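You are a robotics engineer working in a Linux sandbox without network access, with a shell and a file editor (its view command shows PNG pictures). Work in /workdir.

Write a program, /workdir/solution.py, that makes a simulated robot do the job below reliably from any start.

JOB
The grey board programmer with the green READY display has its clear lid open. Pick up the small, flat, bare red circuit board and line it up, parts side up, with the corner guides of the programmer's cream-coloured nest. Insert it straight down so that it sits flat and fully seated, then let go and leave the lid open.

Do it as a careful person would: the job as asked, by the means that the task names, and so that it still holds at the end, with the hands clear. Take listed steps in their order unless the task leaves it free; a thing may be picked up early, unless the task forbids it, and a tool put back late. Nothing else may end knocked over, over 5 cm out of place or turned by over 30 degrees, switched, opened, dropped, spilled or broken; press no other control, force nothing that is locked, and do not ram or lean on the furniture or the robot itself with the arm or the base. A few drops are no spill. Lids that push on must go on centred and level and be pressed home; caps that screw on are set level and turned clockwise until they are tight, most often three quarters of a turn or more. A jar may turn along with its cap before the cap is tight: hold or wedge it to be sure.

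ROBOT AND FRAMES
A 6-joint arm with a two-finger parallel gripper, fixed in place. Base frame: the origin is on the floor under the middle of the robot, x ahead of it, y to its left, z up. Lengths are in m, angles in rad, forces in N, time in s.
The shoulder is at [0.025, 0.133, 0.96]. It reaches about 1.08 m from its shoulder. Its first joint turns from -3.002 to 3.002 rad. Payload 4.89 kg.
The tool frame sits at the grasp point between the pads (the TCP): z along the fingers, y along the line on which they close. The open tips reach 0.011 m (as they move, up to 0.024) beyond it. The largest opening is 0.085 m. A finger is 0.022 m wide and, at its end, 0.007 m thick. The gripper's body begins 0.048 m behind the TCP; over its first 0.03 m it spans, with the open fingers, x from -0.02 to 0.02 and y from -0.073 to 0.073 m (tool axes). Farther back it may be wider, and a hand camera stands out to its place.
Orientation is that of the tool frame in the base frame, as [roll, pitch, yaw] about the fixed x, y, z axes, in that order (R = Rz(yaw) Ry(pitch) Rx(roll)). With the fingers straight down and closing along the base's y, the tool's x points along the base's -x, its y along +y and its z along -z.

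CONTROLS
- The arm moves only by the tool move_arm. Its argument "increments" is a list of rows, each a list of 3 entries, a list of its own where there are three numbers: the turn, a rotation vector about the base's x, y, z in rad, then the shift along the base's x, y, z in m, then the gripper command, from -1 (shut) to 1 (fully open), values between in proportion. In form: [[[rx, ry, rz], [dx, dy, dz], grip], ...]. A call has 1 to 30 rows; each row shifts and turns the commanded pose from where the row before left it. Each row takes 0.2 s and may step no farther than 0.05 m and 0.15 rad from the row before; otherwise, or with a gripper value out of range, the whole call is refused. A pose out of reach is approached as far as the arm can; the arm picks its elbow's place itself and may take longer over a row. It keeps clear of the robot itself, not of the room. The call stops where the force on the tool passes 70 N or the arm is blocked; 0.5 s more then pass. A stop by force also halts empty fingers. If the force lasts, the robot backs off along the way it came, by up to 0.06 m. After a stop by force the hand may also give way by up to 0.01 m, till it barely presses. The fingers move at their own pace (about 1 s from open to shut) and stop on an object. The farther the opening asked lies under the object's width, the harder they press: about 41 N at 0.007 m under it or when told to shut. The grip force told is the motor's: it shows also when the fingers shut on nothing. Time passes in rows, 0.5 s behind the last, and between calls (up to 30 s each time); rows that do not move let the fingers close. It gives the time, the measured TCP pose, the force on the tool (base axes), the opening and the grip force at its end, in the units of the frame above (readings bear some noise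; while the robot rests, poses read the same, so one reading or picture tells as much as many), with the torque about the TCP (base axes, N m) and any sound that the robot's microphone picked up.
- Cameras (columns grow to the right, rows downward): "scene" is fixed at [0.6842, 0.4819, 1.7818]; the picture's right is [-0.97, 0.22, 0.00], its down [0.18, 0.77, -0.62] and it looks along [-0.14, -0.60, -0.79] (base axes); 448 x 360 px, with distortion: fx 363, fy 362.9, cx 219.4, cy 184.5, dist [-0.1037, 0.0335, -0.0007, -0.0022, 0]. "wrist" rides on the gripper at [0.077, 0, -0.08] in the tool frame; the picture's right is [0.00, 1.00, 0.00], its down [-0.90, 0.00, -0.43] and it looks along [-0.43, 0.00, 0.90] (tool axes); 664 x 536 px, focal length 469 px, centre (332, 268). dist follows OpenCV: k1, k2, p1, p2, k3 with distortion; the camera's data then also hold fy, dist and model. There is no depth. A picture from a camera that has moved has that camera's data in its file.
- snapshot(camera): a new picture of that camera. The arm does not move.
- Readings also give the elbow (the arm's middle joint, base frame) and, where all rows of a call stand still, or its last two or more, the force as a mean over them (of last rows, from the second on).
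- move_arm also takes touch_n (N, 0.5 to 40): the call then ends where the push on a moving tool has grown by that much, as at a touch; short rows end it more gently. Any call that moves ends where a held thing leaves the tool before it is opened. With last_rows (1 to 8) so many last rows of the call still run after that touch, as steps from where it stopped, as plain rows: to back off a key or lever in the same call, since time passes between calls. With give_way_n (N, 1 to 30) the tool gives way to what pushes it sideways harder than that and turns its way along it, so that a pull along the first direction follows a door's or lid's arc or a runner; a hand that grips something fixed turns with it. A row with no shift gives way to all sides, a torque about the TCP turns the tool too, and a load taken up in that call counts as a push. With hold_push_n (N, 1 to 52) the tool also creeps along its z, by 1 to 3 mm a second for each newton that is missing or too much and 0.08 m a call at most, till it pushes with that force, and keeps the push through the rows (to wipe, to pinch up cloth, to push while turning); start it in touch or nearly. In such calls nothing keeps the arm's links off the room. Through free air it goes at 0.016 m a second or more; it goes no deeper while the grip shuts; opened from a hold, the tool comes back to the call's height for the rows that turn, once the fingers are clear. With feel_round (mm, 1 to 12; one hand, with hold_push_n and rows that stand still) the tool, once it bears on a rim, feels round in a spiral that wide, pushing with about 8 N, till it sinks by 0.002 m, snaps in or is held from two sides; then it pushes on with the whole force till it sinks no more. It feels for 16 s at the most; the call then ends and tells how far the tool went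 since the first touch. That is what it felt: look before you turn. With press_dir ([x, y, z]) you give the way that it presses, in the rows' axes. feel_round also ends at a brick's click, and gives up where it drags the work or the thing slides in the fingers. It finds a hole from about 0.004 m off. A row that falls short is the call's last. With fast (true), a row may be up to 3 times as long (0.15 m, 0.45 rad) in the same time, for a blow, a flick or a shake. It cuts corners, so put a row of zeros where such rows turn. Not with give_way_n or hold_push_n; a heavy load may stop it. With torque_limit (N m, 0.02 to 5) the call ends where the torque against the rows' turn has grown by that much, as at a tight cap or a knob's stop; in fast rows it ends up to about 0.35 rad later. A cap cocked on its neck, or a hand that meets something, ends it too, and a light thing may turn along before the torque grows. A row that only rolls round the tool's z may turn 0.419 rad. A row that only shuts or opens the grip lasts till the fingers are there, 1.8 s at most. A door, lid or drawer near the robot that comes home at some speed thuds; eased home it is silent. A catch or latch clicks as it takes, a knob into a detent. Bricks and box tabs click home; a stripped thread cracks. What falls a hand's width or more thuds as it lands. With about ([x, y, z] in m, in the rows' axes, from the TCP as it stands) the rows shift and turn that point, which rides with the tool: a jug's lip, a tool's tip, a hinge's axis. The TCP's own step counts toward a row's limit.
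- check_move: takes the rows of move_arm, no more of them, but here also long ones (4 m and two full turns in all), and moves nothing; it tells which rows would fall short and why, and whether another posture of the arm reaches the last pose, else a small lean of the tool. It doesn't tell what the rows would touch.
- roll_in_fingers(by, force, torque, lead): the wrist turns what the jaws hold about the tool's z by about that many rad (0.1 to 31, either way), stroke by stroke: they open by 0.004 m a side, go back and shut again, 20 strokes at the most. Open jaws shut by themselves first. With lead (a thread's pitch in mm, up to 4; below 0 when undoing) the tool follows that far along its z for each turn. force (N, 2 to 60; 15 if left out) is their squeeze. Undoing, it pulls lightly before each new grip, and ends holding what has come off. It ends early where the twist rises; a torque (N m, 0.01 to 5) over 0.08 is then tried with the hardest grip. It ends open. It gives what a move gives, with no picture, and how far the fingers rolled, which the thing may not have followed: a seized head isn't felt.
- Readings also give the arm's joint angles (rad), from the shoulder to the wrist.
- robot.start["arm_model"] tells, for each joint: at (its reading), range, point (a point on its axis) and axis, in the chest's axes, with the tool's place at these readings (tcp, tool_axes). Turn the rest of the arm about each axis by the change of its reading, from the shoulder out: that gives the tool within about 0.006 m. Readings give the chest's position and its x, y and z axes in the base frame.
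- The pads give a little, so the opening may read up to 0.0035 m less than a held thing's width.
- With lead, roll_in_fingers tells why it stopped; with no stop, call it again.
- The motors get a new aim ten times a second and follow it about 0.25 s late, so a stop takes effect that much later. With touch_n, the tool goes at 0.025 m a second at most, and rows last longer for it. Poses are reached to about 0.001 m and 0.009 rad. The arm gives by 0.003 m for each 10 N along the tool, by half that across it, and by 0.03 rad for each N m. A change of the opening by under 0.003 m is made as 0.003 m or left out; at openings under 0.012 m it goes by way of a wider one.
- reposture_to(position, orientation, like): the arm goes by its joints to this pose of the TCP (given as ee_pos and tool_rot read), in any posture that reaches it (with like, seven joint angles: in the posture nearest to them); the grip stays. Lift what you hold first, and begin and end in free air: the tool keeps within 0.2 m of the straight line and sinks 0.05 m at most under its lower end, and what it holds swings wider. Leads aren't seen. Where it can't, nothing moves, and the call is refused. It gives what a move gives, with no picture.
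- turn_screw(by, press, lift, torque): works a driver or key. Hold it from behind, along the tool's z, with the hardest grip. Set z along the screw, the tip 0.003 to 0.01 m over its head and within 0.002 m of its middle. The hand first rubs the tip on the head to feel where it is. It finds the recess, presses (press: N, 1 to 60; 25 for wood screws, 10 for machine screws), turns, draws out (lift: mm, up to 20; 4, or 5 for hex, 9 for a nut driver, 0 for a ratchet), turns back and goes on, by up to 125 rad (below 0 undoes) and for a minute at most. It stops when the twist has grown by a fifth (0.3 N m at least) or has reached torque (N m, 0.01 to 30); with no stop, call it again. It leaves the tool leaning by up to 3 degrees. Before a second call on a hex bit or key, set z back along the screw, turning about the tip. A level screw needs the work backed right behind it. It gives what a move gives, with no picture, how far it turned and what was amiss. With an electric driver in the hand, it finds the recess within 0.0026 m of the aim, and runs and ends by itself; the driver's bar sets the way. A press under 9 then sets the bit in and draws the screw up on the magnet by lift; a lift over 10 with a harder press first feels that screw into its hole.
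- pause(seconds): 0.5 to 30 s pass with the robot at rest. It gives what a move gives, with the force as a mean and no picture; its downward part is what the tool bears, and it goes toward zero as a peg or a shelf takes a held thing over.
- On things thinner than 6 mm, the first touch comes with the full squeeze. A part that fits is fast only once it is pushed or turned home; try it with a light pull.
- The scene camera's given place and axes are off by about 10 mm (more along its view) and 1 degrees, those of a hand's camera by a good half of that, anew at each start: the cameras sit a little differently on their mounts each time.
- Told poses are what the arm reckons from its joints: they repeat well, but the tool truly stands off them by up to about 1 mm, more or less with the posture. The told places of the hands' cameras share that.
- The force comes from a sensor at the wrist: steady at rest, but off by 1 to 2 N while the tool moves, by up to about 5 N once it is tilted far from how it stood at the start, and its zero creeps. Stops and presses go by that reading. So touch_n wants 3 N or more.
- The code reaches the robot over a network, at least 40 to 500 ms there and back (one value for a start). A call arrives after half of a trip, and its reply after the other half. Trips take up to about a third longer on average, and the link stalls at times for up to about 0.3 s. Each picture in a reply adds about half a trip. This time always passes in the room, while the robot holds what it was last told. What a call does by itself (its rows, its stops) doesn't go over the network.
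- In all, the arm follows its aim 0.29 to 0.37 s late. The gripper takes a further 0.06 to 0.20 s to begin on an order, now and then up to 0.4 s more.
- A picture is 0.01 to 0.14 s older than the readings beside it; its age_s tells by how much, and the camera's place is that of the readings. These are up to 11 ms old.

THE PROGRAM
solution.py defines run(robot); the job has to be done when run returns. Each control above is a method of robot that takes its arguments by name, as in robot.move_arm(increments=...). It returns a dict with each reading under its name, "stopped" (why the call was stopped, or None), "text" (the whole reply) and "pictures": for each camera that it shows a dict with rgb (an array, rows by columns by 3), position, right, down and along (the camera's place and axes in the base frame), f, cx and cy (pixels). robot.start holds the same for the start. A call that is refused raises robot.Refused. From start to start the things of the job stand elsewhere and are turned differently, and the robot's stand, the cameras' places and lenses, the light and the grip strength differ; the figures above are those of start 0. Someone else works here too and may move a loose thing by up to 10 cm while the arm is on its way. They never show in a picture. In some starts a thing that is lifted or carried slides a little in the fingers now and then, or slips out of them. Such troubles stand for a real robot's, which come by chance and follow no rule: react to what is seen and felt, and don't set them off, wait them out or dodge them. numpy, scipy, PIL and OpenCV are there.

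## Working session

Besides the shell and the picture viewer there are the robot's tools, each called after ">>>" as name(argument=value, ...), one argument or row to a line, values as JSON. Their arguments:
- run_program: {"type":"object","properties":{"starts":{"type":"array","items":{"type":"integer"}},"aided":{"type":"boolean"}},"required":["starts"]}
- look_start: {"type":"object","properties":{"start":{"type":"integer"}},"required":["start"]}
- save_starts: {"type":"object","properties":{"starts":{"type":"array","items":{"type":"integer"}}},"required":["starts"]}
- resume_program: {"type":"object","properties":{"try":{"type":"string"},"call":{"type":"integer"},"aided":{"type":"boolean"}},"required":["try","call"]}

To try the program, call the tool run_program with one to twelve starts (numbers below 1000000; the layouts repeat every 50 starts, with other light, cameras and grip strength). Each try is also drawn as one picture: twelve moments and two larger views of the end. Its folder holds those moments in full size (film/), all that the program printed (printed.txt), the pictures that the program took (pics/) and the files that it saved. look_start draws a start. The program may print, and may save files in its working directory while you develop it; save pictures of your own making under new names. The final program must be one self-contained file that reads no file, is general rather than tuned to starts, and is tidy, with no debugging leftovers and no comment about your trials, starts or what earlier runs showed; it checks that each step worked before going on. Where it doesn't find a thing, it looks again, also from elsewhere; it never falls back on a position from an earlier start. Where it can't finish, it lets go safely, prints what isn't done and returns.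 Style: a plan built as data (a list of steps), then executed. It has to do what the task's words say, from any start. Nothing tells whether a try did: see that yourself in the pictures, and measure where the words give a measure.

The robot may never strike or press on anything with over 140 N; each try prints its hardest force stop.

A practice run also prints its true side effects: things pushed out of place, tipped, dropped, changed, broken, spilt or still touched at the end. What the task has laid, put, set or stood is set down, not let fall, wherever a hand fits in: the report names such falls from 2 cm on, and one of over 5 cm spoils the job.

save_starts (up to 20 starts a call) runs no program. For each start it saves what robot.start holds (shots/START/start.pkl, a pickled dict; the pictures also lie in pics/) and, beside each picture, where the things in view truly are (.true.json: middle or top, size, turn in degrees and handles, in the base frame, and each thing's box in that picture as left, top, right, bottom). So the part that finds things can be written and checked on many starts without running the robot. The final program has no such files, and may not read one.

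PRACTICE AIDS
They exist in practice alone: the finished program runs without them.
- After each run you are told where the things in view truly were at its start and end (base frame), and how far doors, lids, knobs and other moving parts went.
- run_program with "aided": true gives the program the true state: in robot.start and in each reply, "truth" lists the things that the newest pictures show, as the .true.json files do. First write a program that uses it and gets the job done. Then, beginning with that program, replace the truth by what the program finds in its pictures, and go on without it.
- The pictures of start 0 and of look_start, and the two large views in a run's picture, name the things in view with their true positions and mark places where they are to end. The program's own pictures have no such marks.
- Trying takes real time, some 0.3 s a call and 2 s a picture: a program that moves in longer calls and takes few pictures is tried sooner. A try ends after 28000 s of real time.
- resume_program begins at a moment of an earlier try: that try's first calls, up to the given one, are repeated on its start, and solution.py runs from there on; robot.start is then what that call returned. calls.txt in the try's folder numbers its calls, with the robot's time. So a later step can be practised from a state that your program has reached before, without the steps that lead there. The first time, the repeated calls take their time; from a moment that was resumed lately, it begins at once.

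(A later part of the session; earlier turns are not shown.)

```bash
cd /workdir && cat src/b_vision.py
```

```text
# ---------------------------------------------------------------- what the things look like

# A rectangle to look for: its colour steps down outwards (order 1), or it is a thin line (order 2).
Slab = namedtuple("Slab", "half_u half_v middle_u top bottom colour order")

BOARD = Slab(0.035, 0.0255, 0.0, 0.0016, 0.0, (1.0, -1.0, 0.0), 1)
PRINTED_FRAME = Slab(0.0268, 0.0192, 0.0049, 0.0016, 0.0016, (0.0, 1.0, 0.0), 2)
PLATE = Slab(0.052, 0.045, 0.0, -0.0012, -0.0025, (1.0, 1.0, -2.0), 1)
LABEL = (-0.0295, -0.017)
NEST_HEIGHT = 0.042
BENCH_GUESS = 0.9


class View:
    """A picture with its camera."""

    def __init__(self, picture, tool=None, opening=FULL_OPENING):
        self.rgb = picture["rgb"].astype(np.float32)
        axes = np.transpose([picture["right"], picture["down"], picture["along"]])
        self.told = Pose(picture["position"], Rotation.from_matrix(axes).as_matrix())
        self.camera = self.told
        self.focal = np.array([picture["f"], picture.get("fy", picture["f"])])
        self.centre = np.array([picture["cx"], picture["cy"]]) - 0.5
        self.dist = np.array(picture.get("dist", np.zeros(5)), float)
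        self.tool, self.opening = tool, opening

    def mounted(self, mount_error):
        self.camera = self.told.nudged(mount_error)
        return self

    def pixels(self, points):
        q = self.camera.local(points)
        depth = np.maximum(q[..., 2], 1e-3)
        x, y = q[..., 0] / depth, q[..., 1] / depth
        if self.dist.any():
            k1, k2, p1, p2, k3 = self.dist
            r2 = np.minimum(x * x + y * y, 1.0)
            gain = 1 + r2 * (k1 + r2 * (k2 + r2 * k3))
            x, y = (x * gain + 2 * p1 * x * y + p2 * (r2 + 2 * x * x),
                    y * gain + 2 * p2 * x * y + p1 * (r2 + 2 * y * y))
        return np.stack([x, y], -1) * self.focal + self.centre

    def rays(self, pixels):
        flat = ((np.reshape(pixels, (-1, 1, 2)) - self.centre) / self.focal).astype(float)
        flat = cv2.undistortPoints(flat, np.eye(3), self.dist)[:, 0]
        return np.c_[flat, np.ones(len(flat))]

    def on_level(self, pixels, z):
        """Where the pixels' rays meet the height z."""
        rays = self.rays(pixels) @ self.camera.R.T
        return self.camera.p + rays * ((z - self.camera.p[2]) / np.minimum(rays[:, 2:], -0.05))

    def open_sight(self, *outlines):
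        """A mask of the pixels that neither the fingers nor the given outlines hide."""
        mask = np.ones(self.rgb.shape[:2], np.uint8)
        outlines = list(outlines)
        if self.tool is not None:
            inner, tip = self.opening / 2 - 0.002, tip_reach(self.opening)
            for side in (-1, 1):
                for half, outer, z0, z1 in ((0.013, 0.012, tip + 0.002, tip - 0.04),
                                            (0.018, 0.03, tip - 0.03, tip - 0.06)):
                    outlines.append(self.tool.world([[x, side * y, z] for x in (-half, half)
                                                     for y in (inner, inner + outer)
                                                     for z in (z0, z1)]))
        for outline in outlines:
            corners = np.clip(self.pixels(outline), -3000, 3000).astype(np.int32)
            cv2.fillConvexPoly(mask, cv2.convexHull(corners), 0)
        return mask

    def flattened(self, frame, us, vs, *outlines):
        """The picture on a grid in the frame's u-v plane, and where that grid is in open sight."""
        u, v = np.meshgrid(us, vs)
        at = self.pixels(frame.world(np.stack([u, v, 0 * u], -1))).astype(np.float32)
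        spacing = np.linalg.norm(at[len(vs) // 2, len(us) // 2] - at[len(vs) // 2, len(us) // 2 - 1])
        rgb = self.rgb if spacing < 1.5 else cv2.GaussianBlur(self.rgb, (0, 0), min(spacing, 12) / 2.5)
        image = cv2.remap(rgb, at, None, cv2.INTER_LINEAR, borderMode=cv2.BORDER_REPLICATE)
        return image, cv2.remap(self.open_sight(*outlines), at, None, cv2.INTER_NEAREST) > 0


def rim(slab, margin=0.0):
    """The corners of the slab's top face."""
    u, v = slab.half_u + margin, slab.half_v + margin
    return np.array([[u, v, 0], [-u, v, 0], [-u, -v, 0], [u, -v, 0]]) + [slab.middle_u, 0, slab.top]


def redness(rgb):
    """Near 1 for the board's red, near 0 for grey, brass and cream, below 0 for the mat."""
    r, g, b = np.moveaxis(rgb, -1, 0)
    return (r - g - np.maximum(g - b, 0) - 0.5 * np.maximum(b - g, 0)) / (r + 20)


def shades(rgb):
    r, g, b = np.moveaxis(rgb + 15, -1, 0)
    return np.dstack([np.log(r + g + b), 3 * np.log((r + g) / (2 * b)),
                      1.5 * np.log(2 * g / (r + b))]).astype(np.float32)


def programmer_template(cell):
    """The programmer from above, 0.14 m by 0.15 m: bench, case, plate, display and button."""
    u, v = np.meshgrid(np.arange(-69.5, 70), np.arange(-99.5, 50))
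    image = np.full(u.shape + (3,), 170, np.float32)
    for (u0, u1, v0, v1), colour in (((-60, 60, -90, 66), (62, 66, 76)),
                                     ((-52, 52, -45, 45), (195, 182, 135)),
                                     ((-52, 21, -81, -60), (14, 20, 22)),
                                     ((-46, 14, -76, -64), (55, 115, 85)),
                                     ((37, 49, -76, -64), (25, 125, 50))):
        image[(u > u0) & (u < u1) & (v > v0) & (v < v1)] = colour
    scale = 0.001 / cell
    return shades(cv2.resize(image, None, fx=scale, fy=scale, interpolation=cv2.INTER_AREA))


def match_programmer(view, centre, radius, yaws, cell):
    """The nest's pose at which the programmer fits the picture best, and how well it does."""
    template = programmer_template(cell)
    grid = np.arange(-radius - 0.1, radius + 0.1, cell)
    best = (-1.0, None)
    for yaw in yaws:
        frame = Pose.level(centre, yaw)
        image, seen = view.flattened(frame, grid, grid)
        scores = cv2.matchTemplate(shades(image), template, cv2.TM_CCOEFF_NORMED)
        share = cv2.matchTemplate(seen.astype(np.float32), np.ones(template.shape[:2], np.float32),
                                  cv2.TM_CCORR) / template[..., 0].size
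        _, score, _, (column, row) = cv2.minMaxLoc(np.where(share > 0.7, scores, -1))
        if score > best[0]:
            place = [grid[column] - cell / 2 + 0.07, grid[row] - cell / 2 + 0.1, 0]
            best = (score, Pose.level(frame.world(place), yaw))
    return best


def spot_nest(view, z):
    """A rough pose of the nest, or None if the picture doesn't show it."""
    centre = view.on_level(view.centre, z)[0]
    radius = min(0.9, 0.9 * np.linalg.norm(centre - view.camera.p))
    score, nest = match_programmer(view, centre, radius, np.radians(np.arange(0, 360, 12)), 0.005)
    if nest is not None:
        yaws = nest.yaw + np.radians(np.arange(-9, 10, 1.5))
        score, nest = match_programmer(view, nest.p, 0.02, yaws, 0.002)
    return nest if score > 0.45 else None


def red_patches(view, z):
    """Board-like red patches, the likeliest first, as (middle at height z, outline in pixels)."""
    red = (redness(cv2.GaussianBlur(view.rgb, (0, 0), 0.8)) > 0.24).astype(np.uint8)
    if view.tool is not None:
        red = cv2.morphologyEx(red, cv2.MORPH_OPEN, np.ones((3, 3), np.uint8))
        red = cv2.morphologyEx(red, cv2.MORPH_CLOSE, np.ones((7, 7), np.uint8))
    patches = []
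    for contour in cv2.findContours(red, cv2.RETR_EXTERNAL, cv2.CHAIN_APPROX_SIMPLE)[0]:
        if cv2.contourArea(contour) < 15:
            continue
        outline = cv2.convexHull(contour)[:, 0]
        flat = view.on_level(outline, z)[:, :2].astype(np.float32)
        middle, size, _ = cv2.minAreaRect(flat)
        solidity = cv2.contourArea(contour) / cv2.contourArea(outline)
        if 0.025 < max(size) < 0.16 and min(size) > 0.012:
            misfit = (abs(np.log(max(size) / 0.07)) + abs(np.log(min(size) / 0.051))
                      + 2 - solidity - cv2.contourArea(flat) / (size[0] * size[1]))
            patches.append((misfit, np.r_[middle, z], outline))
    return [patch[1:] for patch in sorted(patches, key=lambda patch: patch[0])]


Edges = namedtuple("Edges", "points pixels normals sides sought")


def trace_edges(view, pose, slab, reach, sight):
    """Look for the slab's outline in the picture, up to reach pixels from where it should be."""
    eye, corners = pose.local(view.camera.p), rim(slab)
    along = np.linspace(0.06, 0.94, 24)[:, None]
    points, outer, tangents = [], [], []
    for a, b in zip(corners, np.roll(corners, -1, 0)):
        out = (a + b) / 2 - corners.mean(0)
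        line = a + along * (b - a)
        if (eye - a) @ out > 0:
            line[:, 2] = slab.bottom
        points.append(line)
        outer.append(line + 0.02 * out)
        tangents.append(line + 0.02 * (b - a))
    points = np.vstack(points)
    at = view.pixels(pose.world(points))
    tangent = view.pixels(pose.world(np.vstack(tangents))) - at
    tangent /= np.linalg.norm(tangent, axis=1, keepdims=True) + 1e-9
    normal = tangent[:, ::-1] * [1, -1]
    normal *= np.sign(np.sum(normal * (view.pixels(pose.world(np.vstack(outer))) - at), 1))[:, None]

    offsets = np.arange(-reach - 2, reach + 2.01, 0.25)
    grid = (at[:, None, None] + normal[:, None, None] * offsets[:, None, None]
            + tangent[:, None, None] * np.arange(-2, 3)[:, None])
    profiles = map_coordinates(view.rgb @ np.float32(slab.colour), [grid[..., 1], grid[..., 0]],
                               order=1, mode="nearest").mean(2)
    fall = -gaussian_filter1d(profiles, 3, axis=1, order=slab.order)[:, 7:-7] * 4 ** slab.order
    peak = 1 + np.argmax(fall[:, 1:-1], 1)
    before, top, after = (fall[np.arange(len(at)), peak + k] for k in (-1, 0, 1))
    shift = offsets[7 + peak] + 0.25 * (after - before) / np.maximum(2 * (2 * top - before - after), 1e-6)
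    sought = map_coordinates(sight, [at[:, 1], at[:, 0]], order=0) > 0
    found = sought & (top > 5) & (top >= before) & (top >= after)
    return Edges(points[found], (at + normal * shift[:, None])[found], normal[found],
                 np.repeat(np.arange(4), len(along))[found], int(sought.sum()))


def edge_errors(view, pose, edges):
    return np.sum((edges.pixels - view.pixels(pose.world(edges.points))) * edges.normals, 1)


def fit_slab(view, guess, slab, doubt, reaches, sight):
    """Fit the slab's pose to its outline. doubt says how far each of the pose's six numbers
    may stray. Returns the pose, the share of the outline that fits and the count per side."""
    step, doubt = np.zeros(6), np.asarray(doubt)
    for reach in reaches:
        edges = trace_edges(view, guess.nudged(step * doubt), slab, reach, sight)
        step = least_squares(
            lambda x: np.r_[edge_errors(view, guess.nudged(x * doubt), edges), 0.5 * x], step,
            loss="cauchy", f_scale=max(0.5, reach / 6), max_nfev=25).x
    pose = guess.nudged(step * doubt)
    good = np.abs(edge_errors(view, pose, edges)) < 1.0
    return pose, good.sum() / max(edges.sought, 1), np.bincount(edges.sides[good], minlength=4)


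def fit_nest(view, guess, radius, *outlines):
    """The nest's pose in a near picture, up to radius from the guess, or None.
    The outlines are those of things that hide a part of it."""
    yaws = guess.yaw + np.radians([-4, -2, 0, 2, 4])
    score, nest = match_programmer(view, guess.p, radius, yaws, 0.002)
    if score < 0.4:
        return None
    nest, share, counts = fit_slab(view, nest, PLATE, [0.01] * 3 + [0.02, 0.02, 0.05],
                                   (16, 8, 4, 2), view.open_sight(*outlines))
    return nest if share > 0.55 and counts.sum() > 45 else None


def calibrate(views, nests):
    """From several views of the nest: its pose and how the hand camera is off its told mount."""
    traced = [trace_edges(view, nest, PLATE, 2, view.open_sight()) for view, nest in zip(views, nests)]
    doubt = np.array([0.004] * 3 + [0.01] * 3)

    def nest_at(x):
        return Pose.level(nests[0].p + 0.01 * x[6:9], nests[0].yaw + 0.01 * x[9])

    def errors(x):
        fits = [edge_errors(view.mounted(x[:6] * doubt), nest_at(x), edges) - x[10]
                for view, edges in zip(views, traced)]
        return np.concatenate(fits + [x[:6], 4 * x[10:]])

    x = least_squares(errors, np.zeros(11), loss="soft_l1").x
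    x = least_squares(errors, x, loss="cauchy", f_scale=0.7).x
    return nest_at(x), x[:6] * doubt, np.median(np.abs(errors(x)))


# face is "parts", "back", or None where the picture doesn't tell.
Board = namedtuple("Board", "pose face whole")


def board_guesses(view, outline, z):
    """Poses to start a fit from: lying level, or in the perspective of its four corners."""
    flat = view.on_level(outline, z)[:, :2].astype(np.float32)
    middle, size, angle = cv2.minAreaRect(flat)
    yaw = np.radians(angle) + (np.pi / 2 if size[1] > size[0] else 0)
    middle = np.r_[middle, z]
    scale = np.sqrt(0.0705 * 0.0515 / (size[0] * size[1]))
    yield Pose.level(view.camera.p + scale * (middle - view.camera.p) - UP * BOARD.top / 2, yaw)
    yield Pose.level(middle, yaw)
    hull = outline.astype(np.float32)
    for tolerance in np.linspace(0.01, 0.08, 8) * cv2.arcLength(hull, True):
        corners = cv2.approxPolyDP(hull, tolerance, True)[:, 0]
        if len(corners) == 4:
            break
    else:
        return
    if cv2.contourArea(corners, True) > 0:
        corners = corners[::-1]
    for first in range(2):
        seen = np.ascontiguousarray(view.rays(np.roll(corners, first, 0))[:, :2])
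        _, turns, shifts, _ = cv2.solvePnPGeneric(rim(BOARD) * [1, 1, 0], seen, np.eye(3), None,
                                                  flags=cv2.SOLVEPNP_IPPE)
        for vector, shift in list(zip(turns, shifts))[:1]:
            if np.isfinite(vector).all():
                yield view.camera @ Pose(shift.ravel(), turn(vector))


def fit_board(view, guesses, sight):
    """The board that fits the picture best, turned so that its label lies where it should."""
    best = None
    for guess in guesses:
        pose, share, counts = fit_slab(view, guess, BOARD, [0.01] * 3 + [0.15] * 3, (12, 6, 3, 2), sight)
        if np.sort(counts)[1] >= 5 and (best is None or counts.sum() > best[2].sum() + 3):
            best = pose, share, counts
            if counts.sum() > 80:
                break
    if best is None or best[1] < 0.5:
        return None
    pose, _, counts = best
    whole = counts.min() >= 8
    us, vs = np.linspace(-0.033, 0.033, 67), np.linspace(-0.023, 0.023, 47)
    image, seen = view.flattened(pose @ Pose(UP * BOARD.top), us, vs)
    red = redness(image)
    if not seen.any() or np.median(red[seen]) < 0.15:
        return None
    u, v = np.meshgrid(us, vs)
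    chip = seen & (red < np.median(red[seen]) / 2)
    if chip[np.hypot(u, v) < 0.007].mean() > 0.55:
        return Board(pose, "back", whole)
    parts = (np.abs(u - LABEL[0]) < 0.003) & ((np.abs(v - LABEL[1]) < 0.003) | (np.abs(v) < 0.003))
    bare = (np.abs(u - LABEL[0] - 0.011) < 0.003) & (v < 0.004) & (v > -0.012)
    marks = []
    for half_turn in (1, -1):
        at_parts, at_bare = (red[zone[::half_turn, ::half_turn] & seen] for zone in (parts, bare))
        known = len(at_parts) > 10 and len(at_bare) > 10
        marks.append(1 - np.median(at_parts) / max(np.median(at_bare), 0.05) if known else 0.0)
    if marks[1] > marks[0]:
        pose = pose @ Pose.level(np.zeros(3), np.pi)
    finer, _, on_frame = fit_slab(view, pose, PRINTED_FRAME, [0.002] * 3 + [0.04] * 3, (4, 2), sight)
    return Board(finer if on_frame.min() >= 7 else pose, "parts" if max(marks) > 0.5 else None, whole)


def spot_board(view, z):
    for _, outline in red_patches(view, z)[:3]:
        board = fit_board(view, board_guesses(view, outline, z), view.open_sight())
        if board and board.face and abs(board.pose.p[2] - z) < 0.08:
            return board
    return None


class Clutter:
    """Where, round a place on the bench, the picture shows more than bare mat or bench top.
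    Things whose outlines are given don't count; what is out of sight counts a little."""

    CELL = 0.001

    def __init__(self, view, middle, radius, *outlines):
        self.frame, self.radius = Pose(middle), radius
        grid = np.arange(-radius, radius, self.CELL)
        image, seen = view.flattened(self.frame, grid, grid)
        unknown = view.flattened(self.frame, grid, grid, *outlines)[1]
        image = shades(cv2.medianBlur(image, 5))
        image -= np.median(image[unknown], 0) if unknown.any() else 0
        bright = ((image[..., 0] > 0.4) | ~unknown).astype(np.uint8)
        bench_beside_mat = cv2.morphologyEx(bright, cv2.MORPH_OPEN, np.ones((25, 25), np.uint8)) > 0
        self.map = np.where(seen, unknown & ~bench_beside_mat & (np.linalg.norm(image, axis=2) > 0.55), 0.3)

    def share(self, points):
        cells = (self.frame.local(points) + self.radius) / self.CELL
        return map_coordinates(self.map, [cells[:, 1], cells[:, 0]], order=0).sum() / max(len(points), 1)
```

```bash
cd /workdir && sed -n 1,300p src/c_job.py
```

```text
# ---------------------------------------------------------------- room for the hand

def block(x, y, z, spacing):
    """Points that fill a box."""
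    axes = [np.linspace(a, b, int(np.ceil(abs(b - a) / spacing)) + 1) for a, b in (x, y, z)]
    return np.stack(np.meshgrid(*axes), -1).reshape(-1, 3)


@lru_cache(maxsize=None)
def hand_points(opening):
    """Points of the fingers, the gripper's body and the camera, in the tool frame."""
    inner, tip = opening / 2, tip_reach(opening)
    finger = np.vstack([block((-0.011, 0.011), (inner, inner + 0.007), (tip, tip - 0.02), 0.004),
                        block((-0.013, 0.013), (inner, inner + 0.014), (tip - 0.022, tip - 0.04), 0.008),
                        block((-0.018, 0.018), (inner, inner + 0.028), (tip - 0.04, -0.048), 0.01)])
    return np.vstack([finger, finger * [1, -1, 1],
                      block((-0.02, 0.02), (-0.073, 0.073), (-0.048, -0.078), 0.015),
                      block((-0.062, 0.045), (-0.045, 0.045), (-0.08, -0.2), 0.02),
                      block((0.06, 0.098), (-0.025, 0.025), (-0.075, -0.12), 0.013)])


def box(u, v, z, frame=Pose(np.zeros(3))):
    low, high = np.sort([u, v, z]).T
    return (frame @ Pose((low + high) / 2)).inverse(), (high - low) / 2


BOARD_POINTS = block((-0.035, 0.035), (-0.0255, 0.0255), (0, 0), 0.005)
CASE_CORNERS = block((-0.063, 0.063), (-0.093, 0.069), (-NEST_HEIGHT, 0.0), 1.0)
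LID = Pose([0, 0.058, 0.009], turn([-0.26, 0, 0]))
PROGRAMMER = {
    "case": [box((-0.061, 0.061), (-0.091, 0.067), (-0.05, -0.0045))],
    "plate": [box((-0.053, 0.053), (-0.046, 0.046), (-0.01, -0.002))],
    "guides": [box(u * np.array(us), v * np.array(vs), (0, 0.0075)) for u, v in product((-1, 1), repeat=2)
               for us, vs in (((0.036, 0.042), (0.014, 0.033)), ((0.023, 0.042), (0.027, 0.033)))],
    "pegs": [box((u * 0.026, u * 0.036), (-0.045, -0.035), (0, 0.0125)) for u in (-1, 1)],
    "button": [box((0.03, 0.056), (-0.083, -0.057), (-0.01, 0.01))],
    "hinge": [box((-0.055, 0.055), (0.05, 0.07), (-0.01, 0.02))],
    "lid": [box((-0.057, 0.057), (-0.005, 0.02), (0, 0.122), LID),
            box((-0.04, 0.04), (-0.02, 0), (0.04, 0.075), LID)],
}


def meets_programmer(nest, points, margin=0.0):
    points = nest.local(points)
    points = points[np.all(np.abs(points) < 0.15, 1)]
    return any(np.all(np.abs(frame.world(points)) < half + margin, 1).any()
               for boxes in PROGRAMMER.values() for frame, half in boxes)


# ---------------------------------------------------------------- ways to pinch the board

Pinch = namedtuple("Pinch", "tool span cost")
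PINCH_ROOM = 0.007
SQUEEZE = 0.008


def make_pinch(quarter, slide, lean, twist):
    """A pinch on two opposite edges, the fingertips level with the board's underside.
    The tool's pose is in the board's frame. All zeros give the pinch that fits the nest."""
    span = 2 * (BOARD.half_v if quarter % 2 else BOARD.half_u)
    heading = turn(UP * (np.pi / 2 * (quarter + 1) + twist))
    R = heading @ turn([0, -lean, 0]) @ FINGERS_DOWN
    lowest = [0.011 * np.sign(lean), 0, tip_reach(span)]
    cost = (any((quarter, slide, lean, twist)) + 0.2 * (quarter % 2) + 25 * abs(slide)
            + 2 * abs(lean) + 4 * abs(twist))
    return Pinch(Pose(heading @ [slide, 0, 0] - R @ lowest, R), span, cost)


NEST_PINCH = make_pinch(0, 0, 0, 0)
PINCHES = [make_pinch(quarter, slide, lean, twist) for quarter in range(4)
           for slide in np.arange(-3, 4) * (0.008 if quarter % 2 else 0.006)
           for lean in np.arange(-6, 7) * 0.14
           for twist in ((0, -0.12, 0.12) if abs(lean) > 0.2 else (0,))]

# Pinches that lean so far that the hand can then stand the board on edge, past upright.
TURNING_PINCHES = [make_pinch(quarter + half_turn, slide, lean, 0)._replace(cost=cost)
                   for half_turn in (0, 2)
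                   for quarter, slide, lean, cost in ((1, -0.022, 0.56, -3.0), (1, -0.014, 0.7, -2.8),
                                                      (1, 0.022, -0.84, -2.6), (0, -0.016, 0.7, -2.6))]
PAST_UPRIGHT = 0.2


def body_height(tool, opening):
    """The height of the hand's lowest point, leaving out the fingers' ends."""
    points = hand_points(opening)
    return tool.world(points[points[:, 2] < -0.03])[:, 2].min()


def slope_across(board, pinch):
    """How steeply the board rises from one finger to the other."""
    return np.arcsin((board.R @ pinch.tool.R[:, 1])[2])


def pinch_pose(board, pinch, distance=0.0):
    """The tool's pose for the pinch, that far short of the board. On a board that is propped
    up a little the fingers stay nearly level, so that one of them gets down to the low edge."""
    slope = slope_across(board, pinch)
    excess = slope - np.clip(slope, -0.045, 0.045) if abs(slope) < 0.25 else 0.0
    levelled = Pose(-UP * abs(excess) * pinch.span / 2, turn(np.cross(UP, pinch.tool.R[:, 1]) * excess))
    return board @ levelled @ pinch.tool.shifted(UP * distance)


# ---------------------------------------------------------------- the job

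HOVER = 0.055
CARRY_HEIGHT = 0.049
OVER_GUIDES = 0.013
DETOURS = [(-0.17, -0.06), (-0.12, -0.18), (0.17, -0.18)]

# Looks at the nest: the point aimed at (u, v), turn, distance, lean and the TCP's least height.
SURVEY = [(0.07, 0, 0, 0.25, 0, 0.19),
          (0, 0, 0.9, 0.25, 0, 0.19),
          (0, 0, -0.9, 0.25, 0, 0.19),
          (0, 0, 0, 0.22, 0.4, 0.13),
          (0, 0, 0, 0.17, 0, 0.1),
          (-0.07, -0.08, 0, 0.32, 0, 0.19)]


class Job:
    def __init__(self, robot):
        self.robot, self.arm = robot, Arm(robot)
        self.eye = self.arm.pose.inverse() @ View(robot.start["pictures"]["wrist"]).told
        self.mount = np.zeros(6)
        self.scene = View(robot.start["pictures"]["scene"])
        self.nest = self.front_view = None
        self.board = self.last_place = self.clutter = None
        self.parts_up = True
        self.pinch = self.held = None
        self.failed_pinches = {}
        self.used_spots = {}

    @property
    def bench(self):
        return BENCH_GUESS if self.nest is None else self.nest.p[2] - NEST_HEIGHT

    # ------------------------------------------------------------ moving and looking

    def possible(self, tool, margin=0.0, opening=None, spare=1.0):
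        """Whether the arm reaches the pose, with the hand and its load off the programmer."""
        points = hand_points(opening or self.arm.opening)
        if self.held is not None:
            points = np.vstack([hand_points(self.pinch.span), self.held.world(BOARD_POINTS)])
        if self.nest and meets_programmer(self.nest, tool.world(points), margin):
            return False
        wrist = self.arm.wrist_at(tool, spare)
        return wrist is not None and wrist[:, 2].min() > self.bench + 0.1 + 0.01 * spare

    def find_way(self, goal, heights=None, onward=()):
        """The corners of an open way up, across and down to the goal, or None.
        The arm also has to be able to go on from there through the onward poses."""
        heights = heights or [self.bench + height for height in (0.19, 0.14, 0.1, 0.06)]
        start, detours = self.arm.aim, [None] + (DETOURS if self.nest else [])
        for (spare, inward), detour, z in product(((1.0, 0.0), (0.1, 0.0), (0.1, 0.04)), detours, heights):
            way = [pose.at_height(max(z, pose.p[2]))
                   for pose in (start.shifted(-inward * self.arm.outward(start.p)), goal)]
            if detour:
                way.insert(1, Pose(self.nest.world([*detour, 0]), goal.R).at_height(z))
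            across = way + [pose for a, b in zip(way, way[1:]) for pose in self.arm.line(a, b, 0.012)]
            slopes = self.arm.line(way[-1], goal, 0.015) + (self.arm.line(start, way[0], 0.015) if inward else [])
            if (all(self.possible(pose, 0.003, spare=spare) for pose in across if not pose.near(start, 0.001, 0.005))
                    and all(self.possible(pose, spare=spare) for pose in slopes)
                    and self.arm.allows([*way, goal, *onward])):
                return way + [goal]
        return None

    def travel(self, way, step=0.04):
        if way is None:
            raise StepFailed("there is no free way for the hand")
        for pose in way:
            if not pose.near(self.arm.aim, 0.001, 0.005):
                self.arm.move(pose, step)

    def look(self):
        picture = self.robot.snapshot(camera="wrist")["pictures"]["wrist"]
        tool = View(picture).told @ self.eye.inverse()
        return View(picture, tool, self.arm.reading["width"]).mounted(self.mount)

    def look_at(self, target, yaw, distance, lean=0.0, lowest=0.11):
        """A picture of the target with the TCP at least so high over the bench, or None."""
        for lean in np.arange(lean, 0.95, 0.1):
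            tool = tool_pose(np.zeros(3), yaw, np.cross(self.arm.outward(target), UP) * lean)
            camera = tool @ self.eye
            gaze = camera.R[:, 2]
            back = max(distance, (self.bench + lowest + camera.p[2] - target[2]) / max(-gaze[2], 0.3))
            tool = tool.shifted(target - back * gaze - camera.p)
            way = gaze[2] < -0.3 and self.possible(tool, 0.003) and self.find_way(tool)
            if way:
                self.travel(way)
                return self.look()
        return None

    def sweep(self):
        """Pictures of the whole bench within reach, from high up."""
        for reach, bearing in product((0.75, 1.0), (0, -0.45, -0.9, -1.35, 0.45, 0.9)):
            target = np.array([reach * np.cos(bearing), reach * np.sin(bearing), self.bench])
            view = self.look_at(target, bearing, 0.5, lowest=0.35)
            if view is not None:
                yield view

    def new_scene(self):
        """A scene picture with the arm out of its way."""
        self.withdraw()
        self.scene = View(self.robot.snapshot(camera="scene")["pictures"]["scene"])
        return self.scene

    def withdraw(self):
        self.travel(self.find_way(self.arm.home_pose))

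    # ------------------------------------------------------------ the nest

    def nest_hints(self):
        """Rough poses of the nest, or None for a picture that doesn't show it."""
        z = BENCH_GUESS + NEST_HEIGHT
        yield self.nest or spot_nest(self.scene, z)
        yield spot_nest(self.new_scene(), z)
        yield from (spot_nest(view, z) for view in self.sweep())

    def find_nest(self):
        for rough in filter(None, self.nest_hints()):
            view = self.look_at(rough.p, rough.yaw + np.pi / 2, 0.3, lowest=0.22)
            self.nest = view and fit_nest(view, rough, 0.07)
            if self.nest:
                return
        raise StepFailed("the programmer wasn't found")

    def measure_nest(self):
        """Look at the nest from several sides, which also shows how the camera is mounted."""
        views, nests = [], []
        for u, v, yaw, distance, lean, lowest in SURVEY:
            target = self.nest.world([u, v, 0])
            view = self.look_at(target, self.nest.yaw + np.pi / 2 + yaw, distance, lean, lowest)
            nest = view and fit_nest(view, self.nest, 0.03)
            self.front_view = view or self.front_view
            if nest:
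                views.append(view)
                nests.append(nest)
        if len(views) < 4:
            raise StepFailed("the nest was seen from too few sides")
        nest, mount, misfit = calibrate(views, nests)
        if misfit > 1.0:
            raise StepFailed("the pictures of the nest don't agree")
        self.nest, self.mount = nest, mount
        self.front_view.mounted(mount)

    def follow_nest(self, view, board):
        """Keep up with the programmer if the picture shows that it has shifted."""
        nest = fit_nest(view, self.nest, 0.03, board.world(rim(BOARD, 0.002)))
        if nest:
            ray = nest.p - view.camera.p
            place = view.camera.p + ray * (self.nest.p[2] - view.camera.p[2]) / ray[2]
            nest = Pose.level(place, nest.yaw)
            if not nest.near(self.nest, 0.0025, 0.025):
                self.nest = nest

    # ------------------------------------------------------------ picking the board up

    def board_hints(self):
        """Places to look for the board at, the likeliest first."""
        if self.last_place is not None:
            yield self.last_place
        else:
            yield from (place for place, _ in red_patches(self.scene, self.bench)[:1])
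        yield from (place for place, _ in red_patches(self.new_scene(), self.bench)[:3])
        yield self.nest.p
        yield from (board.pose.p for board in (spot_board(view, self.bench) for view in self.sweep()) if board)

    def resting(self, board, view):
        """The board's pose, moved along the line of sight if it seems to lie under the bench top."""
        sunk = max(0.0, self.bench - board.world(BOARD_POINTS)[:, 2].min())
        sight = view.camera.p - board.p
        return board.shifted(sight * sunk / sight[2])

    def find_board(self):
        """The hand only goes low where the board is known to be or to have been."""
        for target in self.board_hints():
            low = target is self.last_place
            for turned in (0, 0, 0, 0.8, -0.8):
                view = self.look_at(target, self.arm.bearing(target) + turned, 0.27, lowest=0.14 if low else 0.27)
                if view is None:
                    continue
                board, patches = spot_board(view, target[2]), red_patches(view, target[2])
                if low and board and board.whole and np.linalg.norm(board.pose.p - target) < 0.07:
                    return self.note_board(board, view)
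                if not patches:
                    break
                low, target = (True, board.pose.p) if board else (False, patches[0][0])
        raise StepFailed("the board wasn't found")

    def note_board(self, board, view):
        self.board, self.parts_up = self.resting(board.pose, view), board.face == "parts"
        self.last_place = self.board.p
        self.follow_nest(view, self.board)
        self.clutter = Clutter(view, self.board.at_height(self.bench + 0.002).p, 0.15,
                               self.board.world(rim(BOARD, 0.004)), self.nest.world(CASE_CORNERS))

    def choose_pinch(self):
        """The simplest pinch that the arm reaches, with the least clutter under the hand.
        Returns it with the way there."""
```

```bash
cd /workdir && sed -n 301,600p src/c_job.py; cat src/d_debug.py src/e_drop.py; cat ed.py show.sh
```

```text
        rated = []
        for pinch in PINCHES + ([] if self.parts_up else TURNING_PINCHES):
            tool, opening = pinch_pose(self.board, pinch), pinch.span + PINCH_ROOM
            placed = tool.world(hand_points(opening))
            height = placed[:, 2] - self.bench
            if height.min() < -0.002 or body_height(tool, opening) < self.bench + 0.013:
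                continue
            cost = (pinch.cost + 0.7 * tool.tilt + 3 * abs(slope_across(self.board, pinch))
                    + 4 * self.clutter.share(placed[height < 0.008])
                    + 2 * self.clutter.share(placed[height < 0.045])
                    + sum(blame for other, blame in self.failed_pinches.items() if other.near(tool, 0.007, 0.3)))
            rated.append((cost, pinch))
        outward = self.arm.outward(self.board.p)
        for reserve, (_, pinch) in product((0.012, 0.0), sorted(rated, key=lambda entry: entry[0])):
            opening = pinch.span + PINCH_ROOM
            approach = [pinch_pose(self.board, pinch, distance) for distance in (HOVER, 0.03, 0.015, 0.005, 0.0)]
            if (self.arm.wrist_at(approach[0].shifted(outward * reserve)) is not None
                    and all(self.possible(pose, 0.0005, opening) for pose in approach)):
                self.arm.opening = opening
                way = self.find_way(approach[0], onward=approach[-1:])
                if way:
                    return pinch, way
        raise StepFailed("the fingers can't get at the board")

    def follow_board(self, distance):
        """See that the board is still there, and bring the open fingers to that distance over it."""
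        view = self.look()
        board = fit_board(view, [self.board], view.open_sight())
        if board is None or not board.pose.near(self.board, 0.008, 0.2):
            raise StepFailed("the board isn't where it was")
        pose = board.pose if board.pose.tilt > 0.015 else Pose.level(board.pose.p, board.pose.yaw)
        self.board = self.resting(pose, view)
        self.arm.correct(view.tool, pinch_pose(self.board, self.pinch, distance))

    def pinch_board(self):
        arm = self.arm
        self.pinch, way = self.choose_pinch()
        planned = pinch_pose(self.board, self.pinch)
        down = planned.p - pinch_pose(self.board, self.pinch, 1.0).p
        self.failed_pinches[planned] = 1.5
        self.travel(way)
        self.follow_board(HOVER)
        if arm.feel(down * (HOVER - 0.01), 0.004, force=5):
            raise StepFailed("something is in the hand's way")
        self.follow_board(0.01)
        swing = tip_reach(self.pinch.span) - tip_reach(arm.opening)
        if not arm.feel(down * (0.013 + swing), 0.001):
            arm.move(arm.aim.shifted(-down * (0.001 + swing)))
        if (arm.pose.p - pinch_pose(self.board, self.pinch).p) @ down < swing - 0.0025:
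            raise StepFailed("a finger came down on something")
        arm.set_opening(self.pinch.span - SQUEEZE)
        if not -0.002 < arm.reading["width"] - self.pinch.span < 0.003:
            raise StepFailed("the fingers didn't close on the board")
        self.held = arm.pose.inverse() @ self.board
        self.failed_pinches[planned] = 0.4
        arm.move(arm.aim.shifted(-down * 0.012), step=0.004)
        self.check_hold()
        self.failed_pinches.clear()

    def check_hold(self):
        """Measure how the board sits in the fingers. Returns the picture."""
        view = self.look()
        expected = view.tool @ self.held
        board = (fit_board(view, [expected], np.ones(view.rgb.shape[:2], np.uint8))
                 or spot_board(view, expected.p[2]))
        if board is None or not board.pose.near(expected, 0.03, 1.5):
            raise StepFailed("the board isn't seen in the fingers")
        self.held = view.tool.inverse() @ board.pose
        return view

    def check_grip_fits(self):
        """The fingers have to pass between the guides, and may hardly stand out under the board."""
        if not self.parts_up:
            raise StepFailed("the board is parts down, so it is laid down to be turned over")
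        off = self.held @ NEST_PINCH.tool
        tips = self.held.local([0, 0, tip_reach(NEST_PINCH.span)])
        if not off.near(Pose(np.zeros(3)), 0.01, 0.06) or abs(tips[1]) > 0.002 or tips[2] < -0.0035:
            raise StepFailed("this grip doesn't fit the nest, so the board is laid down for a new one")

    # ------------------------------------------------------------ laying it down for a new grip

    def choose_stance(self):
        """How to put the board down at the origin, and the pinches that should be possible next.
        With its parts down it is stood on edge if the grip allows, so that it tips over."""
        if self.parts_up:
            return Pose(np.zeros(3)), [NEST_PINCH]
        hinge = np.round(self.held.R[1])
        for way in (hinge, -hinge):
            stance = Pose(np.zeros(3), turn(way * (np.pi / 2 + PAST_UPRIGHT)))
            stance = stance.shifted(-UP * stance.world(BOARD_POINTS)[:, 2].min())
            if body_height(stance @ self.held.inverse(), self.pinch.span) > 0.012:
                return stance, []
        return Pose(np.zeros(3)), TURNING_PINCHES

    def choose_spot(self):
        """A bare place from where the board can be picked up in a better grip.
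        Returns it with the way that brings the board just over it."""
        now = self.arm.aim @ self.held
        stance, next_pinches = self.choose_stance()
        hand = (stance @ self.held.inverse()).world(hand_points(self.pinch.span))
        hand = hand[hand[:, 2] < 0.045]
        disc = block((-0.06, 0.06), (-0.06, 0.06), (0, 0), 0.003)
        disc = disc[np.linalg.norm(disc, axis=1) < 0.06]
        clutter = Clutter(self.front_view, self.nest.world([-0.08, -0.1, -NEST_HEIGHT]), 0.28)
        rated = []
        for u, v in product(np.arange(-0.2, 0.05, 0.025), np.arange(-0.2, 0.01, 0.025)):
            place = self.nest.world([u, v, -NEST_HEIGHT])
            if meets_programmer(self.nest, place + disc):
                continue
            cost = (20 * Clutter(self.front_view, place, 0.06).share(place + disc)
                    + np.linalg.norm(place - now.p) + np.hypot(u + 0.11, v)
                    + sum(blame for other, blame in self.used_spots.items()
                          if np.linalg.norm(place - other.p) < 0.05))
            for yaw in np.arange(-5, 7) * np.pi / 6:
                spot = Pose.level(place, self.nest.yaw + yaw)
                rated.append((cost + 0.05 * abs(yaw) + 2 * clutter.share(spot.world(hand)), spot))
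        for _, spot in sorted(rated, key=lambda entry: entry[0]):
            tool = spot @ stance @ self.held.inverse()
            if (all(self.possible(tool.shifted(UP * rise), 0.005) for rise in (0, CARRY_HEIGHT))
                    and (not next_pinches or any(self.possible(spot @ pinch.tool, 0.005) for pinch in next_pinches))):
                way = self.carrying_way((spot @ stance).shifted(UP * 0.02), [tool.shifted(-UP * 0.004)])
                if way:
                    return spot, way
        raise StepFailed("there is no place to lay the board down")

    def carrying_way(self, board, onward=()):
        """The way that brings the held board to the pose, no higher than it has to be."""
        tool = board @ self.held.inverse()
        lowest = board.world(BOARD_POINTS)[:, 2].min()
        heights = [tool.p[2] + max(0.0, self.bench + height - lowest)
                   for height in (CARRY_HEIGHT, 0.06, 0.085, 0.2)]
        return self.find_way(tool, heights, onward)

    def lay_down(self):
        spot, way = self.choose_spot()
        self.used_spots[spot] = 0.03
        self.travel(way, step=0.02)
        touched = self.arm.feel(-UP * 0.026, 0.001)
        lowest = min(self.arm.pose.world(points)[:, 2].min()
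                     for points in (hand_points(self.pinch.span), self.held.world(BOARD_POINTS)))
        if not touched or lowest > self.bench + 0.006:
            self.used_spots[spot] = 1.0
            raise StepFailed("the place for the board isn't bare")
        self.let_go()

    def set_down_here(self):
        self.arm.feel(-UP * 0.12, 0.004)
        self.let_go()

    # ------------------------------------------------------------ inserting it

    def trace_plate(self, view):
        """Fit the nest to what the picture shows of its plate round the held board."""
        sight = view.open_sight((view.tool @ self.held).world(rim(BOARD, 0.002)))
        return fit_slab(view, self.nest, PLATE, [0.003] * 3 + [0.003, 0.003, 0.02], (24, 12, 6, 3, 2), sight)

    def carry_beside_nest(self):
        now = self.nest.local((self.arm.aim @ self.held).p)
        if np.abs(now[:2]).max() > 0.07:
            beside = self.nest @ Pose([np.copysign(0.11, now[0]), 0, CARRY_HEIGHT - NEST_HEIGHT])
            self.travel(self.carrying_way(beside), step=0.02)
            nest, share, _ = self.trace_plate(self.check_hold())
            if share < 0.55 or not nest.near(self.nest, 0.005, 0.05):
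                raise NestLost("the nest isn't where it was")
            self.check_grip_fits()

    def carry_to_nest(self):
        self.travel(self.carrying_way(self.nest.shifted(UP * OVER_GUIDES)), step=0.012)

    def measure_gap(self):
        """The held board's pose in the nest's frame, with both taken from one picture."""
        view = self.check_hold()
        nest, _, counts = self.trace_plate(view)
        if counts[1:].min() < 4:
            raise NestLost("the nest isn't where it was")
        return nest.inverse() @ view.tool @ self.held

    def line_up(self, height=OVER_GUIDES):
        for _ in range(5):
            gap = self.measure_gap()
            self.check_grip_fits()
            if np.abs(gap.p[:2]).max() < 0.0005 and abs(gap.yaw) < 0.01 and gap.tilt < 0.025:
                return
            self.arm.correct(self.nest @ gap, self.nest.shifted(UP * height))
        if np.abs(gap.p[:2]).max() > 0.0015:
            raise StepFailed("the board doesn't line up with the guides")

    def insert(self):
        for _ in range(4):
            touched = self.arm.feel(-UP * (OVER_GUIDES + 0.005), 0.001)
            self.arm.move(self.arm.aim.shifted(-UP * 0.0015))
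            gap = self.measure_gap()
            tips = (gap @ self.held.inverse()).world([0, 0, tip_reach(self.pinch.span)])
            if touched and min(gap.p[2], tips[2]) < 0.002:
                return
            self.arm.move(self.arm.aim.shifted(UP * 0.004))
            self.line_up(gap.p[2] + 0.003)
        raise StepFailed("the board doesn't go down into the nest")

    def let_go(self):
        """Open the fingers a little and draw them back from the board."""
        arm, way = self.arm, UP
        if self.held is not None:
            self.last_place = (arm.pose @ self.held).p
        elif self.board is not None:
            way = self.board.R[:, 2]
        self.held = None
        if self.pinch is not None and arm.opening < self.pinch.span:
            arm.set_opening(self.pinch.span + PINCH_ROOM)
        for rise in np.arange(min(HOVER, self.bench + 0.12 - arm.aim.p[2]), 0, -0.01):
            if arm.wrist_at(arm.aim.shifted(way * rise), spare=0.5) is not None:
                return arm.move(arm.aim.shifted(way * rise), step=0.01)

    def check_seated(self):
        for turned in (0, 0.4):
            view = self.look_at(self.nest.p, self.nest.yaw + np.pi / 2 + turned, 0.17, lowest=0.1)
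            nest = view and fit_nest(view, self.nest, 0.02)
            board = nest and fit_board(view, [nest], view.open_sight())
            if board and board.face == "parts":
                gap = nest.inverse() @ board.pose
                if np.abs(gap.p[:2]).max() < 0.0012 and gap.p[2] < 0.001 and abs(gap.yaw) < 0.03 and gap.tilt < 0.02:
                    return gap
        raise StepFailed("the board isn't seen sitting flat in the nest")

    def recover(self):
        """Empty the hand, laying the board down if it still holds it, and lift it clear."""
        for put_down in [self.lay_down] * 4 + [self.set_down_here]:
            holding = self.held is not None and self.arm.reading["width"] > self.pinch.span - SQUEEZE / 2
            try:
                return put_down() if holding else self.let_go()
            except StepFailed as trouble:
                print(f"empty the hand: {trouble}")


Step = namedtuple("Step", "name action retry_from")
MOST_SETBACKS = 30


def run(robot):
    job = Job(robot)
    plan = [
        Step("find the nest", job.find_nest, "find the nest"),
        Step("measure the nest", job.measure_nest, "find the nest"),
        Step("find the board", job.find_board, "find the board"),
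        Step("pinch the board", job.pinch_board, "find the board"),
        Step("check the grip", job.check_grip_fits, "find the board"),
        Step("carry the board to the programmer", job.carry_beside_nest, "find the board"),
        Step("carry it over the nest", job.carry_to_nest, "find the board"),
        Step("line it up with the guides", job.line_up, "find the board"),
        Step("insert it", job.insert, "find the board"),
        Step("let go", job.let_go, "find the board"),
        Step("check that it is seated", job.check_seated, "find the board"),
        Step("withdraw the hand", job.withdraw, "withdraw the hand"),
    ]
    names = [step.name for step in plan]
    index = setbacks = 0
    while index < len(plan):
        step = plan[index]
        try:
            step.action()
            index += 1
        except StepFailed as trouble:
            print(f"{step.name}: {trouble}")
            job.recover()
            setbacks += 1
            if setbacks > MOST_SETBACKS:
                print("Not done:", ", ".join(names[index:]))
                return
            index = 0 if isinstance(trouble, NestLost) else names.index(step.retry_from)
    print("The board is seated in the nest and the lid is open.")


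# ---- development tracing (not part of the final program)
import pickle, time
np.set_printoptions(suppress=True, linewidth=200, precision=1)
_LOG = []; _VIEWS = []; _T = {}
_PN = {id(p): a for p, a in zip(PINCHES, [(q, round(sl * 1e3), round(float(l), 2), t) for q in range(4) for sl in np.arange(-3, 4) * (0.008 if q % 2 else 0.006) for l in np.arange(-6, 7) * 0.14 for t in ((0, -0.12, 0.12) if abs(l) > 0.2 else (0,))])}
def _log(*a):
    _LOG.append(" ".join(str(x) for x in a))
def _mm(p): return np.round(np.asarray(p) * 1e3, 1)
def _ps(P): return f"{_mm(P.p)} r{np.round(np.degrees(turn_vector(P.R)), 1)}"
def _wrap(name, show=None):
    f = getattr(Job, name)
    def g(self, *a, **k):
        c = time.process_time()
        try:
            r = f(self, *a, **k)
        except StepFailed as e:
            _log(f"{self.arm.reading['t']:.0f}s {name} FAILED {e} | tool {_mm(self.arm.pose.p)} w {self.arm.reading['width']}")
            raise
        _log(f"{self.arm.reading['t']:.0f}s {name} cpu{time.process_time()-c:.1f}", show(self, r, a) if show else "")
        return r
    setattr(Job, name, g)
def _truth(self):
    t = _T.get("circuit board")
    return "" if not t else f"true {t['centre']} {t['yaw']} {t.get('tilt')}"
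def _b(self): return f"{_mm(self.board.p)} yaw {np.degrees(self.board.yaw):.1f} tilt {np.degrees(self.board.tilt):.1f} {_truth(self)}"
_wrap("find_nest"); _wrap("measure_nest", lambda s, r, a: f"{_ps(s.nest)} mount {_mm(s.mount[:3])} {np.degrees(s.mount[3:])}")
_PN.update({id(p): f"turning {i}" for i, p in enumerate(TURNING_PINCHES)})
_wrap("find_board", lambda s, r, a: f"{'up' if s.parts_up else 'DOWN'} {_ps(s.nest.inverse() @ s.board)} nest {_mm(s.nest.p[:2])} {_truth(s)}")
_wrap("choose_pinch", lambda s, r, a: f"q/slide/lean {_PN[id(r[0])]} way {len(r[1])}")
_wrap("follow_board", lambda s, r, a: _b(s))
_wrap("check_hold", lambda s, r, a: f"{_ps(NEST_PINCH.tool @ s.held)} w {s.arm.reading['width']} g {s.arm.reading['grip_force']}")
_wrap("measure_gap", lambda s, r, a: f"{_ps(r)} F {s.arm.reading['wrist_force']} z {s.arm.pose.p[2]:.4f}")
_wrap("choose_spot", lambda s, r, a: _ps(s.nest.inverse() @ r[0]) + f" tool tilt {np.degrees(r[1][-1].tilt):.0f} way {len(r[1])}")
for _n in ("pinch_board", "check_grip_fits", "carry_to_nest", "insert", "lay_down", "let_go", "withdraw"): _wrap(_n)
_wrap("check_seated", lambda s, r, a: _ps(r))
_look = Job.look
def _look2(self):
    v = _look(self)
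    _VIEWS.append(dict(t=self.arm.reading['t'], told=(v.told.p, v.told.R), focal=v.focal, centre=v.centre, dist=v.dist, tool=(v.tool.p, v.tool.R), opening=v.opening, mount=self.mount,
        nest=self.nest and (self.nest.p, self.nest.R), held=self.held and (self.held.p, self.held.R), board=self.board and (self.board.p, self.board.R), line=len(_LOG)))
    _log(f"   pic {len(_VIEWS)-1}")
    return v
Job.look = _look2
_feel = Arm.feel
def _feel2(self, shift, step, force=3.5):
    z = self.pose.p.copy()
    r = _feel(self, shift, step, force)
    _log(f"   feel {_mm(shift)} touched {r} went {_mm(self.pose.p - z)} z {self.pose.p[2]:.4f}")
    return r
Arm.feel = _feel2
class _Spy:
    def __init__(self, robot): self.r = robot; self.start = robot.start; self.Refused = robot.Refused
    def __getattr__(self, n):
        def f(**k):
            out = getattr(self.r, n)(**k)
            _T.update({t['name']: t for t in out.get('truth', [])})
            if 'short by' in out['text'] and 'SHORT' not in _LOG[-1]: _log("   SHORT", n, [l for l in out['text'].split(chr(10)) if 'short by' in l][0][:130])
            if n == 'pause': _log("   RESYNC", out.get('ee_pos'))
            if out.get('stopped') and 'changed by as much' not in out['stopped']: _log("   STOP", out['stopped'][:150], out.get('ee_pos'))
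            return out
        return f
_run = run
def run(robot):
    try:
        _run(_Spy(robot))
    finally:
        open("log.txt", "w").write("\n".join(_LOG) + "\n")
        pickle.dump(_VIEWS, open("views.pkl", "wb"))

# practice only: let the board fall on the way over the programmer
_carry = Job.carry_to_nest
_drops = []
def _carry_drop(self):
    if len(_drops) >= 4: return _carry(self)
    rng = np.random.default_rng(int(self.scene.rgb.sum()) + len(_drops))
    u = rng.uniform(-0.1, 0.0); _drops.append(u)
    self.travel(self.carrying_way(self.nest @ Pose([u, rng.normal() * 0.003, OVER_GUIDES], turn(UP * rng.normal() * 0.1))), 0.02)
    self.arm.set_opening(0.074); self.arm.reading["width"] = 0.062
    _log(f"DROP at u={u*1e3:.0f}")
    raise StepFailed("practice drop")
Job.carry_to_nest = _carry_drop
MOST_SETBACKS = 25
A,B,C,D='/workdir/src/a_arm.py','/workdir/src/b_vision.py','/workdir/src/c_job.py','/workdir/src/d_debug.py'
def sub(f,a,b):
    s=open(f).read(); assert s.count(a)==1,(f,a,s.count(a))
    open(f,'w').write(s.replace(a,b))
def between(f,a,b,new):
    s=open(f).read(); i=s.index(a); j=s.index(b,i)
    open(f,'w').write(s[:i]+new+s[j:])
#!/bin/bash
# show.sh run-dir pattern
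for d in $1; do echo "== $d"; grep -E "$2" $d/log.txt | sed 's/cpu[0-9.]* //' | cut -c1-${3:-150}; done
```

```bash
cd /workdir && ls runs | tail -12 && wc -l runs/021_start100/calls.txt && head -5 runs/021_start100/calls.txt | cut -c1-200 && printf 'def run(robot):\n    pass\n' > solution.py
```

```text
019_start72
019_start77
020_start27
020_start56
020_start60
020_start64
020_start77
021_start100
021_start102
021_start105
021_start108
021_start112
571 runs/021_start100/calls.txt
1 2.1 s check_move
2 5.2 s move_arm
3 5.2 s snapshot
4 5.4 s check_move
5 6.7 s move_arm
```

>>> resume_program(
  try="021_start100",
  call=281,
)

```text
start 100: the program ran to its end; ended at 372 s after 0 calls; force stops 0; side effects: none; picture: runs/022_start100/film.png
truly, at the start (base frame, m): circuit board middle [0.907, -0.015, 0.906], turned 136.0 degrees; programmer's nest top [0.797, -0.2, 0.942], turned -90.0 degrees; flash button middle [0.727, -0.243, 0.943], slid to -0.0 (shut 0.0, open 0.002)
truly, at the end (base frame, m): circuit board middle [0.621, -0.053, 0.903], turned -90.0 degrees; programmer's nest top [0.797, -0.2, 0.942], turned -90.0 degrees; board test button middle [0.621, -0.024, 0.908], slid to -0.0 (shut 0.0, open 0.0); display lens middle [0.78, 0.02, 0.904], turned -90.0 degrees; board programmer middle [0.785, -0.2, 0.927], turned -90.0 degrees; programmer lid middle [0.87, -0.2, 1.008], turned to 105.0 degrees (shut 0.0, open 105.0); four-pin plug middle [0.917, 0.101, 0.905], turned 20.0 degrees; hand pump plunger middle [0.816, -0.36, 1.022], slid to -0.0 (shut 0.0, open 0.035); air proof tester middle [0.78, -0.4, 0.942], turned -90.0 degrees; antistatic tray middle [0.98, -0.265, 0.906], turned -90.0 degrees; red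 vent tap middle [0.772, -0.442, 0.953], turned to 90.0 degrees (shut 0.0, open 90.0); brass port plug middle [0.816, -0.434, 0.96], turned -90.0 degrees
truly, parts that move: flash button slides from 0 (shut) to 2 (open) mm: -0 at the start, -0 to -0 on the way, -0 at the end; programmer lid turns from 0 (shut) to 105 (open) degrees: 105 at the start, 105 to 105 on the way, 105 at the end; hand pump plunger slides from 0 (shut) to 35 (open) mm: -0 at the start, -0 to -0 on the way, -0 at the end; red vent tap turns from 0 (shut) to 90 (open) degrees: 90 at the start, 90 to 90 on the way, 90 at the end; right double base unit door turns from 0 (shut) to 108 (open) degrees: 0 at the start, 0 to 0 on the way, 0 at the end; board test button slides from 0 (shut) to 0 (open) mm: -0 at the start, -0 to -0 on the way, -0 at the end
```

>>> resume_program(
  try="021_start100",
  call=430,
)

```text
start 100: the program ran to its end; ended at 549 s after 0 calls; force stops 0; side effects: none; picture: runs/023_start100/film.png
truly, at the start (base frame, m): circuit board middle [0.907, -0.015, 0.906], turned 136.0 degrees; programmer's nest top [0.797, -0.2, 0.942], turned -90.0 degrees; flash button middle [0.727, -0.243, 0.943], slid to -0.0 (shut 0.0, open 0.002)
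truly, at the end (base frame, m): circuit board middle [0.698, -0.074, 0.905], turned -84.0 degrees; programmer's nest top [0.797, -0.2, 0.942], turned -90.0 degrees; flash button middle [0.727, -0.243, 0.943], slid to -0.0 (shut 0.0, open 0.002); board programmer middle [0.785, -0.2, 0.927], turned -90.0 degrees; programmer lid middle [0.87, -0.2, 1.008], turned to 105.0 degrees (shut 0.0, open 105.0); display lens middle [0.78, 0.02, 0.904], turned -90.0 degrees; hand pump plunger middle [0.816, -0.36, 1.022], slid to -0.0 (shut 0.0, open 0.035); four-pin plug middle [0.917, 0.101, 0.905], turned 20.0 degrees; air proof tester middle [0.78, -0.4, 0.942], turned -90.0 degrees; antistatic tray middle [0.98, -0.265, 0.906], turned -90.0 degrees; brass port plug middle [0.816, -0.434, 0.96], turned -90.0 degrees; red vent tap middle [0.772, -0.442, 0.953], turned to 90.0 degrees (shut 0.0, open 90.0); steel pressure sensor middle [0.95, -0.395, 0.932], turned -90.0 degrees; thread cap middle [1.085, -0.22, 0.905], turned -90.0 degrees; steel pressure sensor middle [0.95, -0.44, 0.932], turned -90.0 degrees; sensor stand middle [0.95, -0.44, 0.907], turned -90.0 degrees
truly, parts that move: flash button slides from 0 (shut) to 2 (open) mm: -0 at the start, -0 to -0 on the way, -0 at the end; board test button slides from 0 (shut) to 0 (open) mm: -0 at the start, -0 to -0 on the way, -0 at the end; programmer lid turns from 0 (shut) to 105 (open) degrees: 105 at the start, 105 to 105 on the way, 105 at the end; hand pump plunger slides from 0 (shut) to 35 (open) mm: -0 at the start, -0 to -0 on the way, -0 at the end; red vent tap turns from 0 (shut) to 90 (open) degrees: 90 at the start, 90 to 90 on the way, 90 at the end
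```

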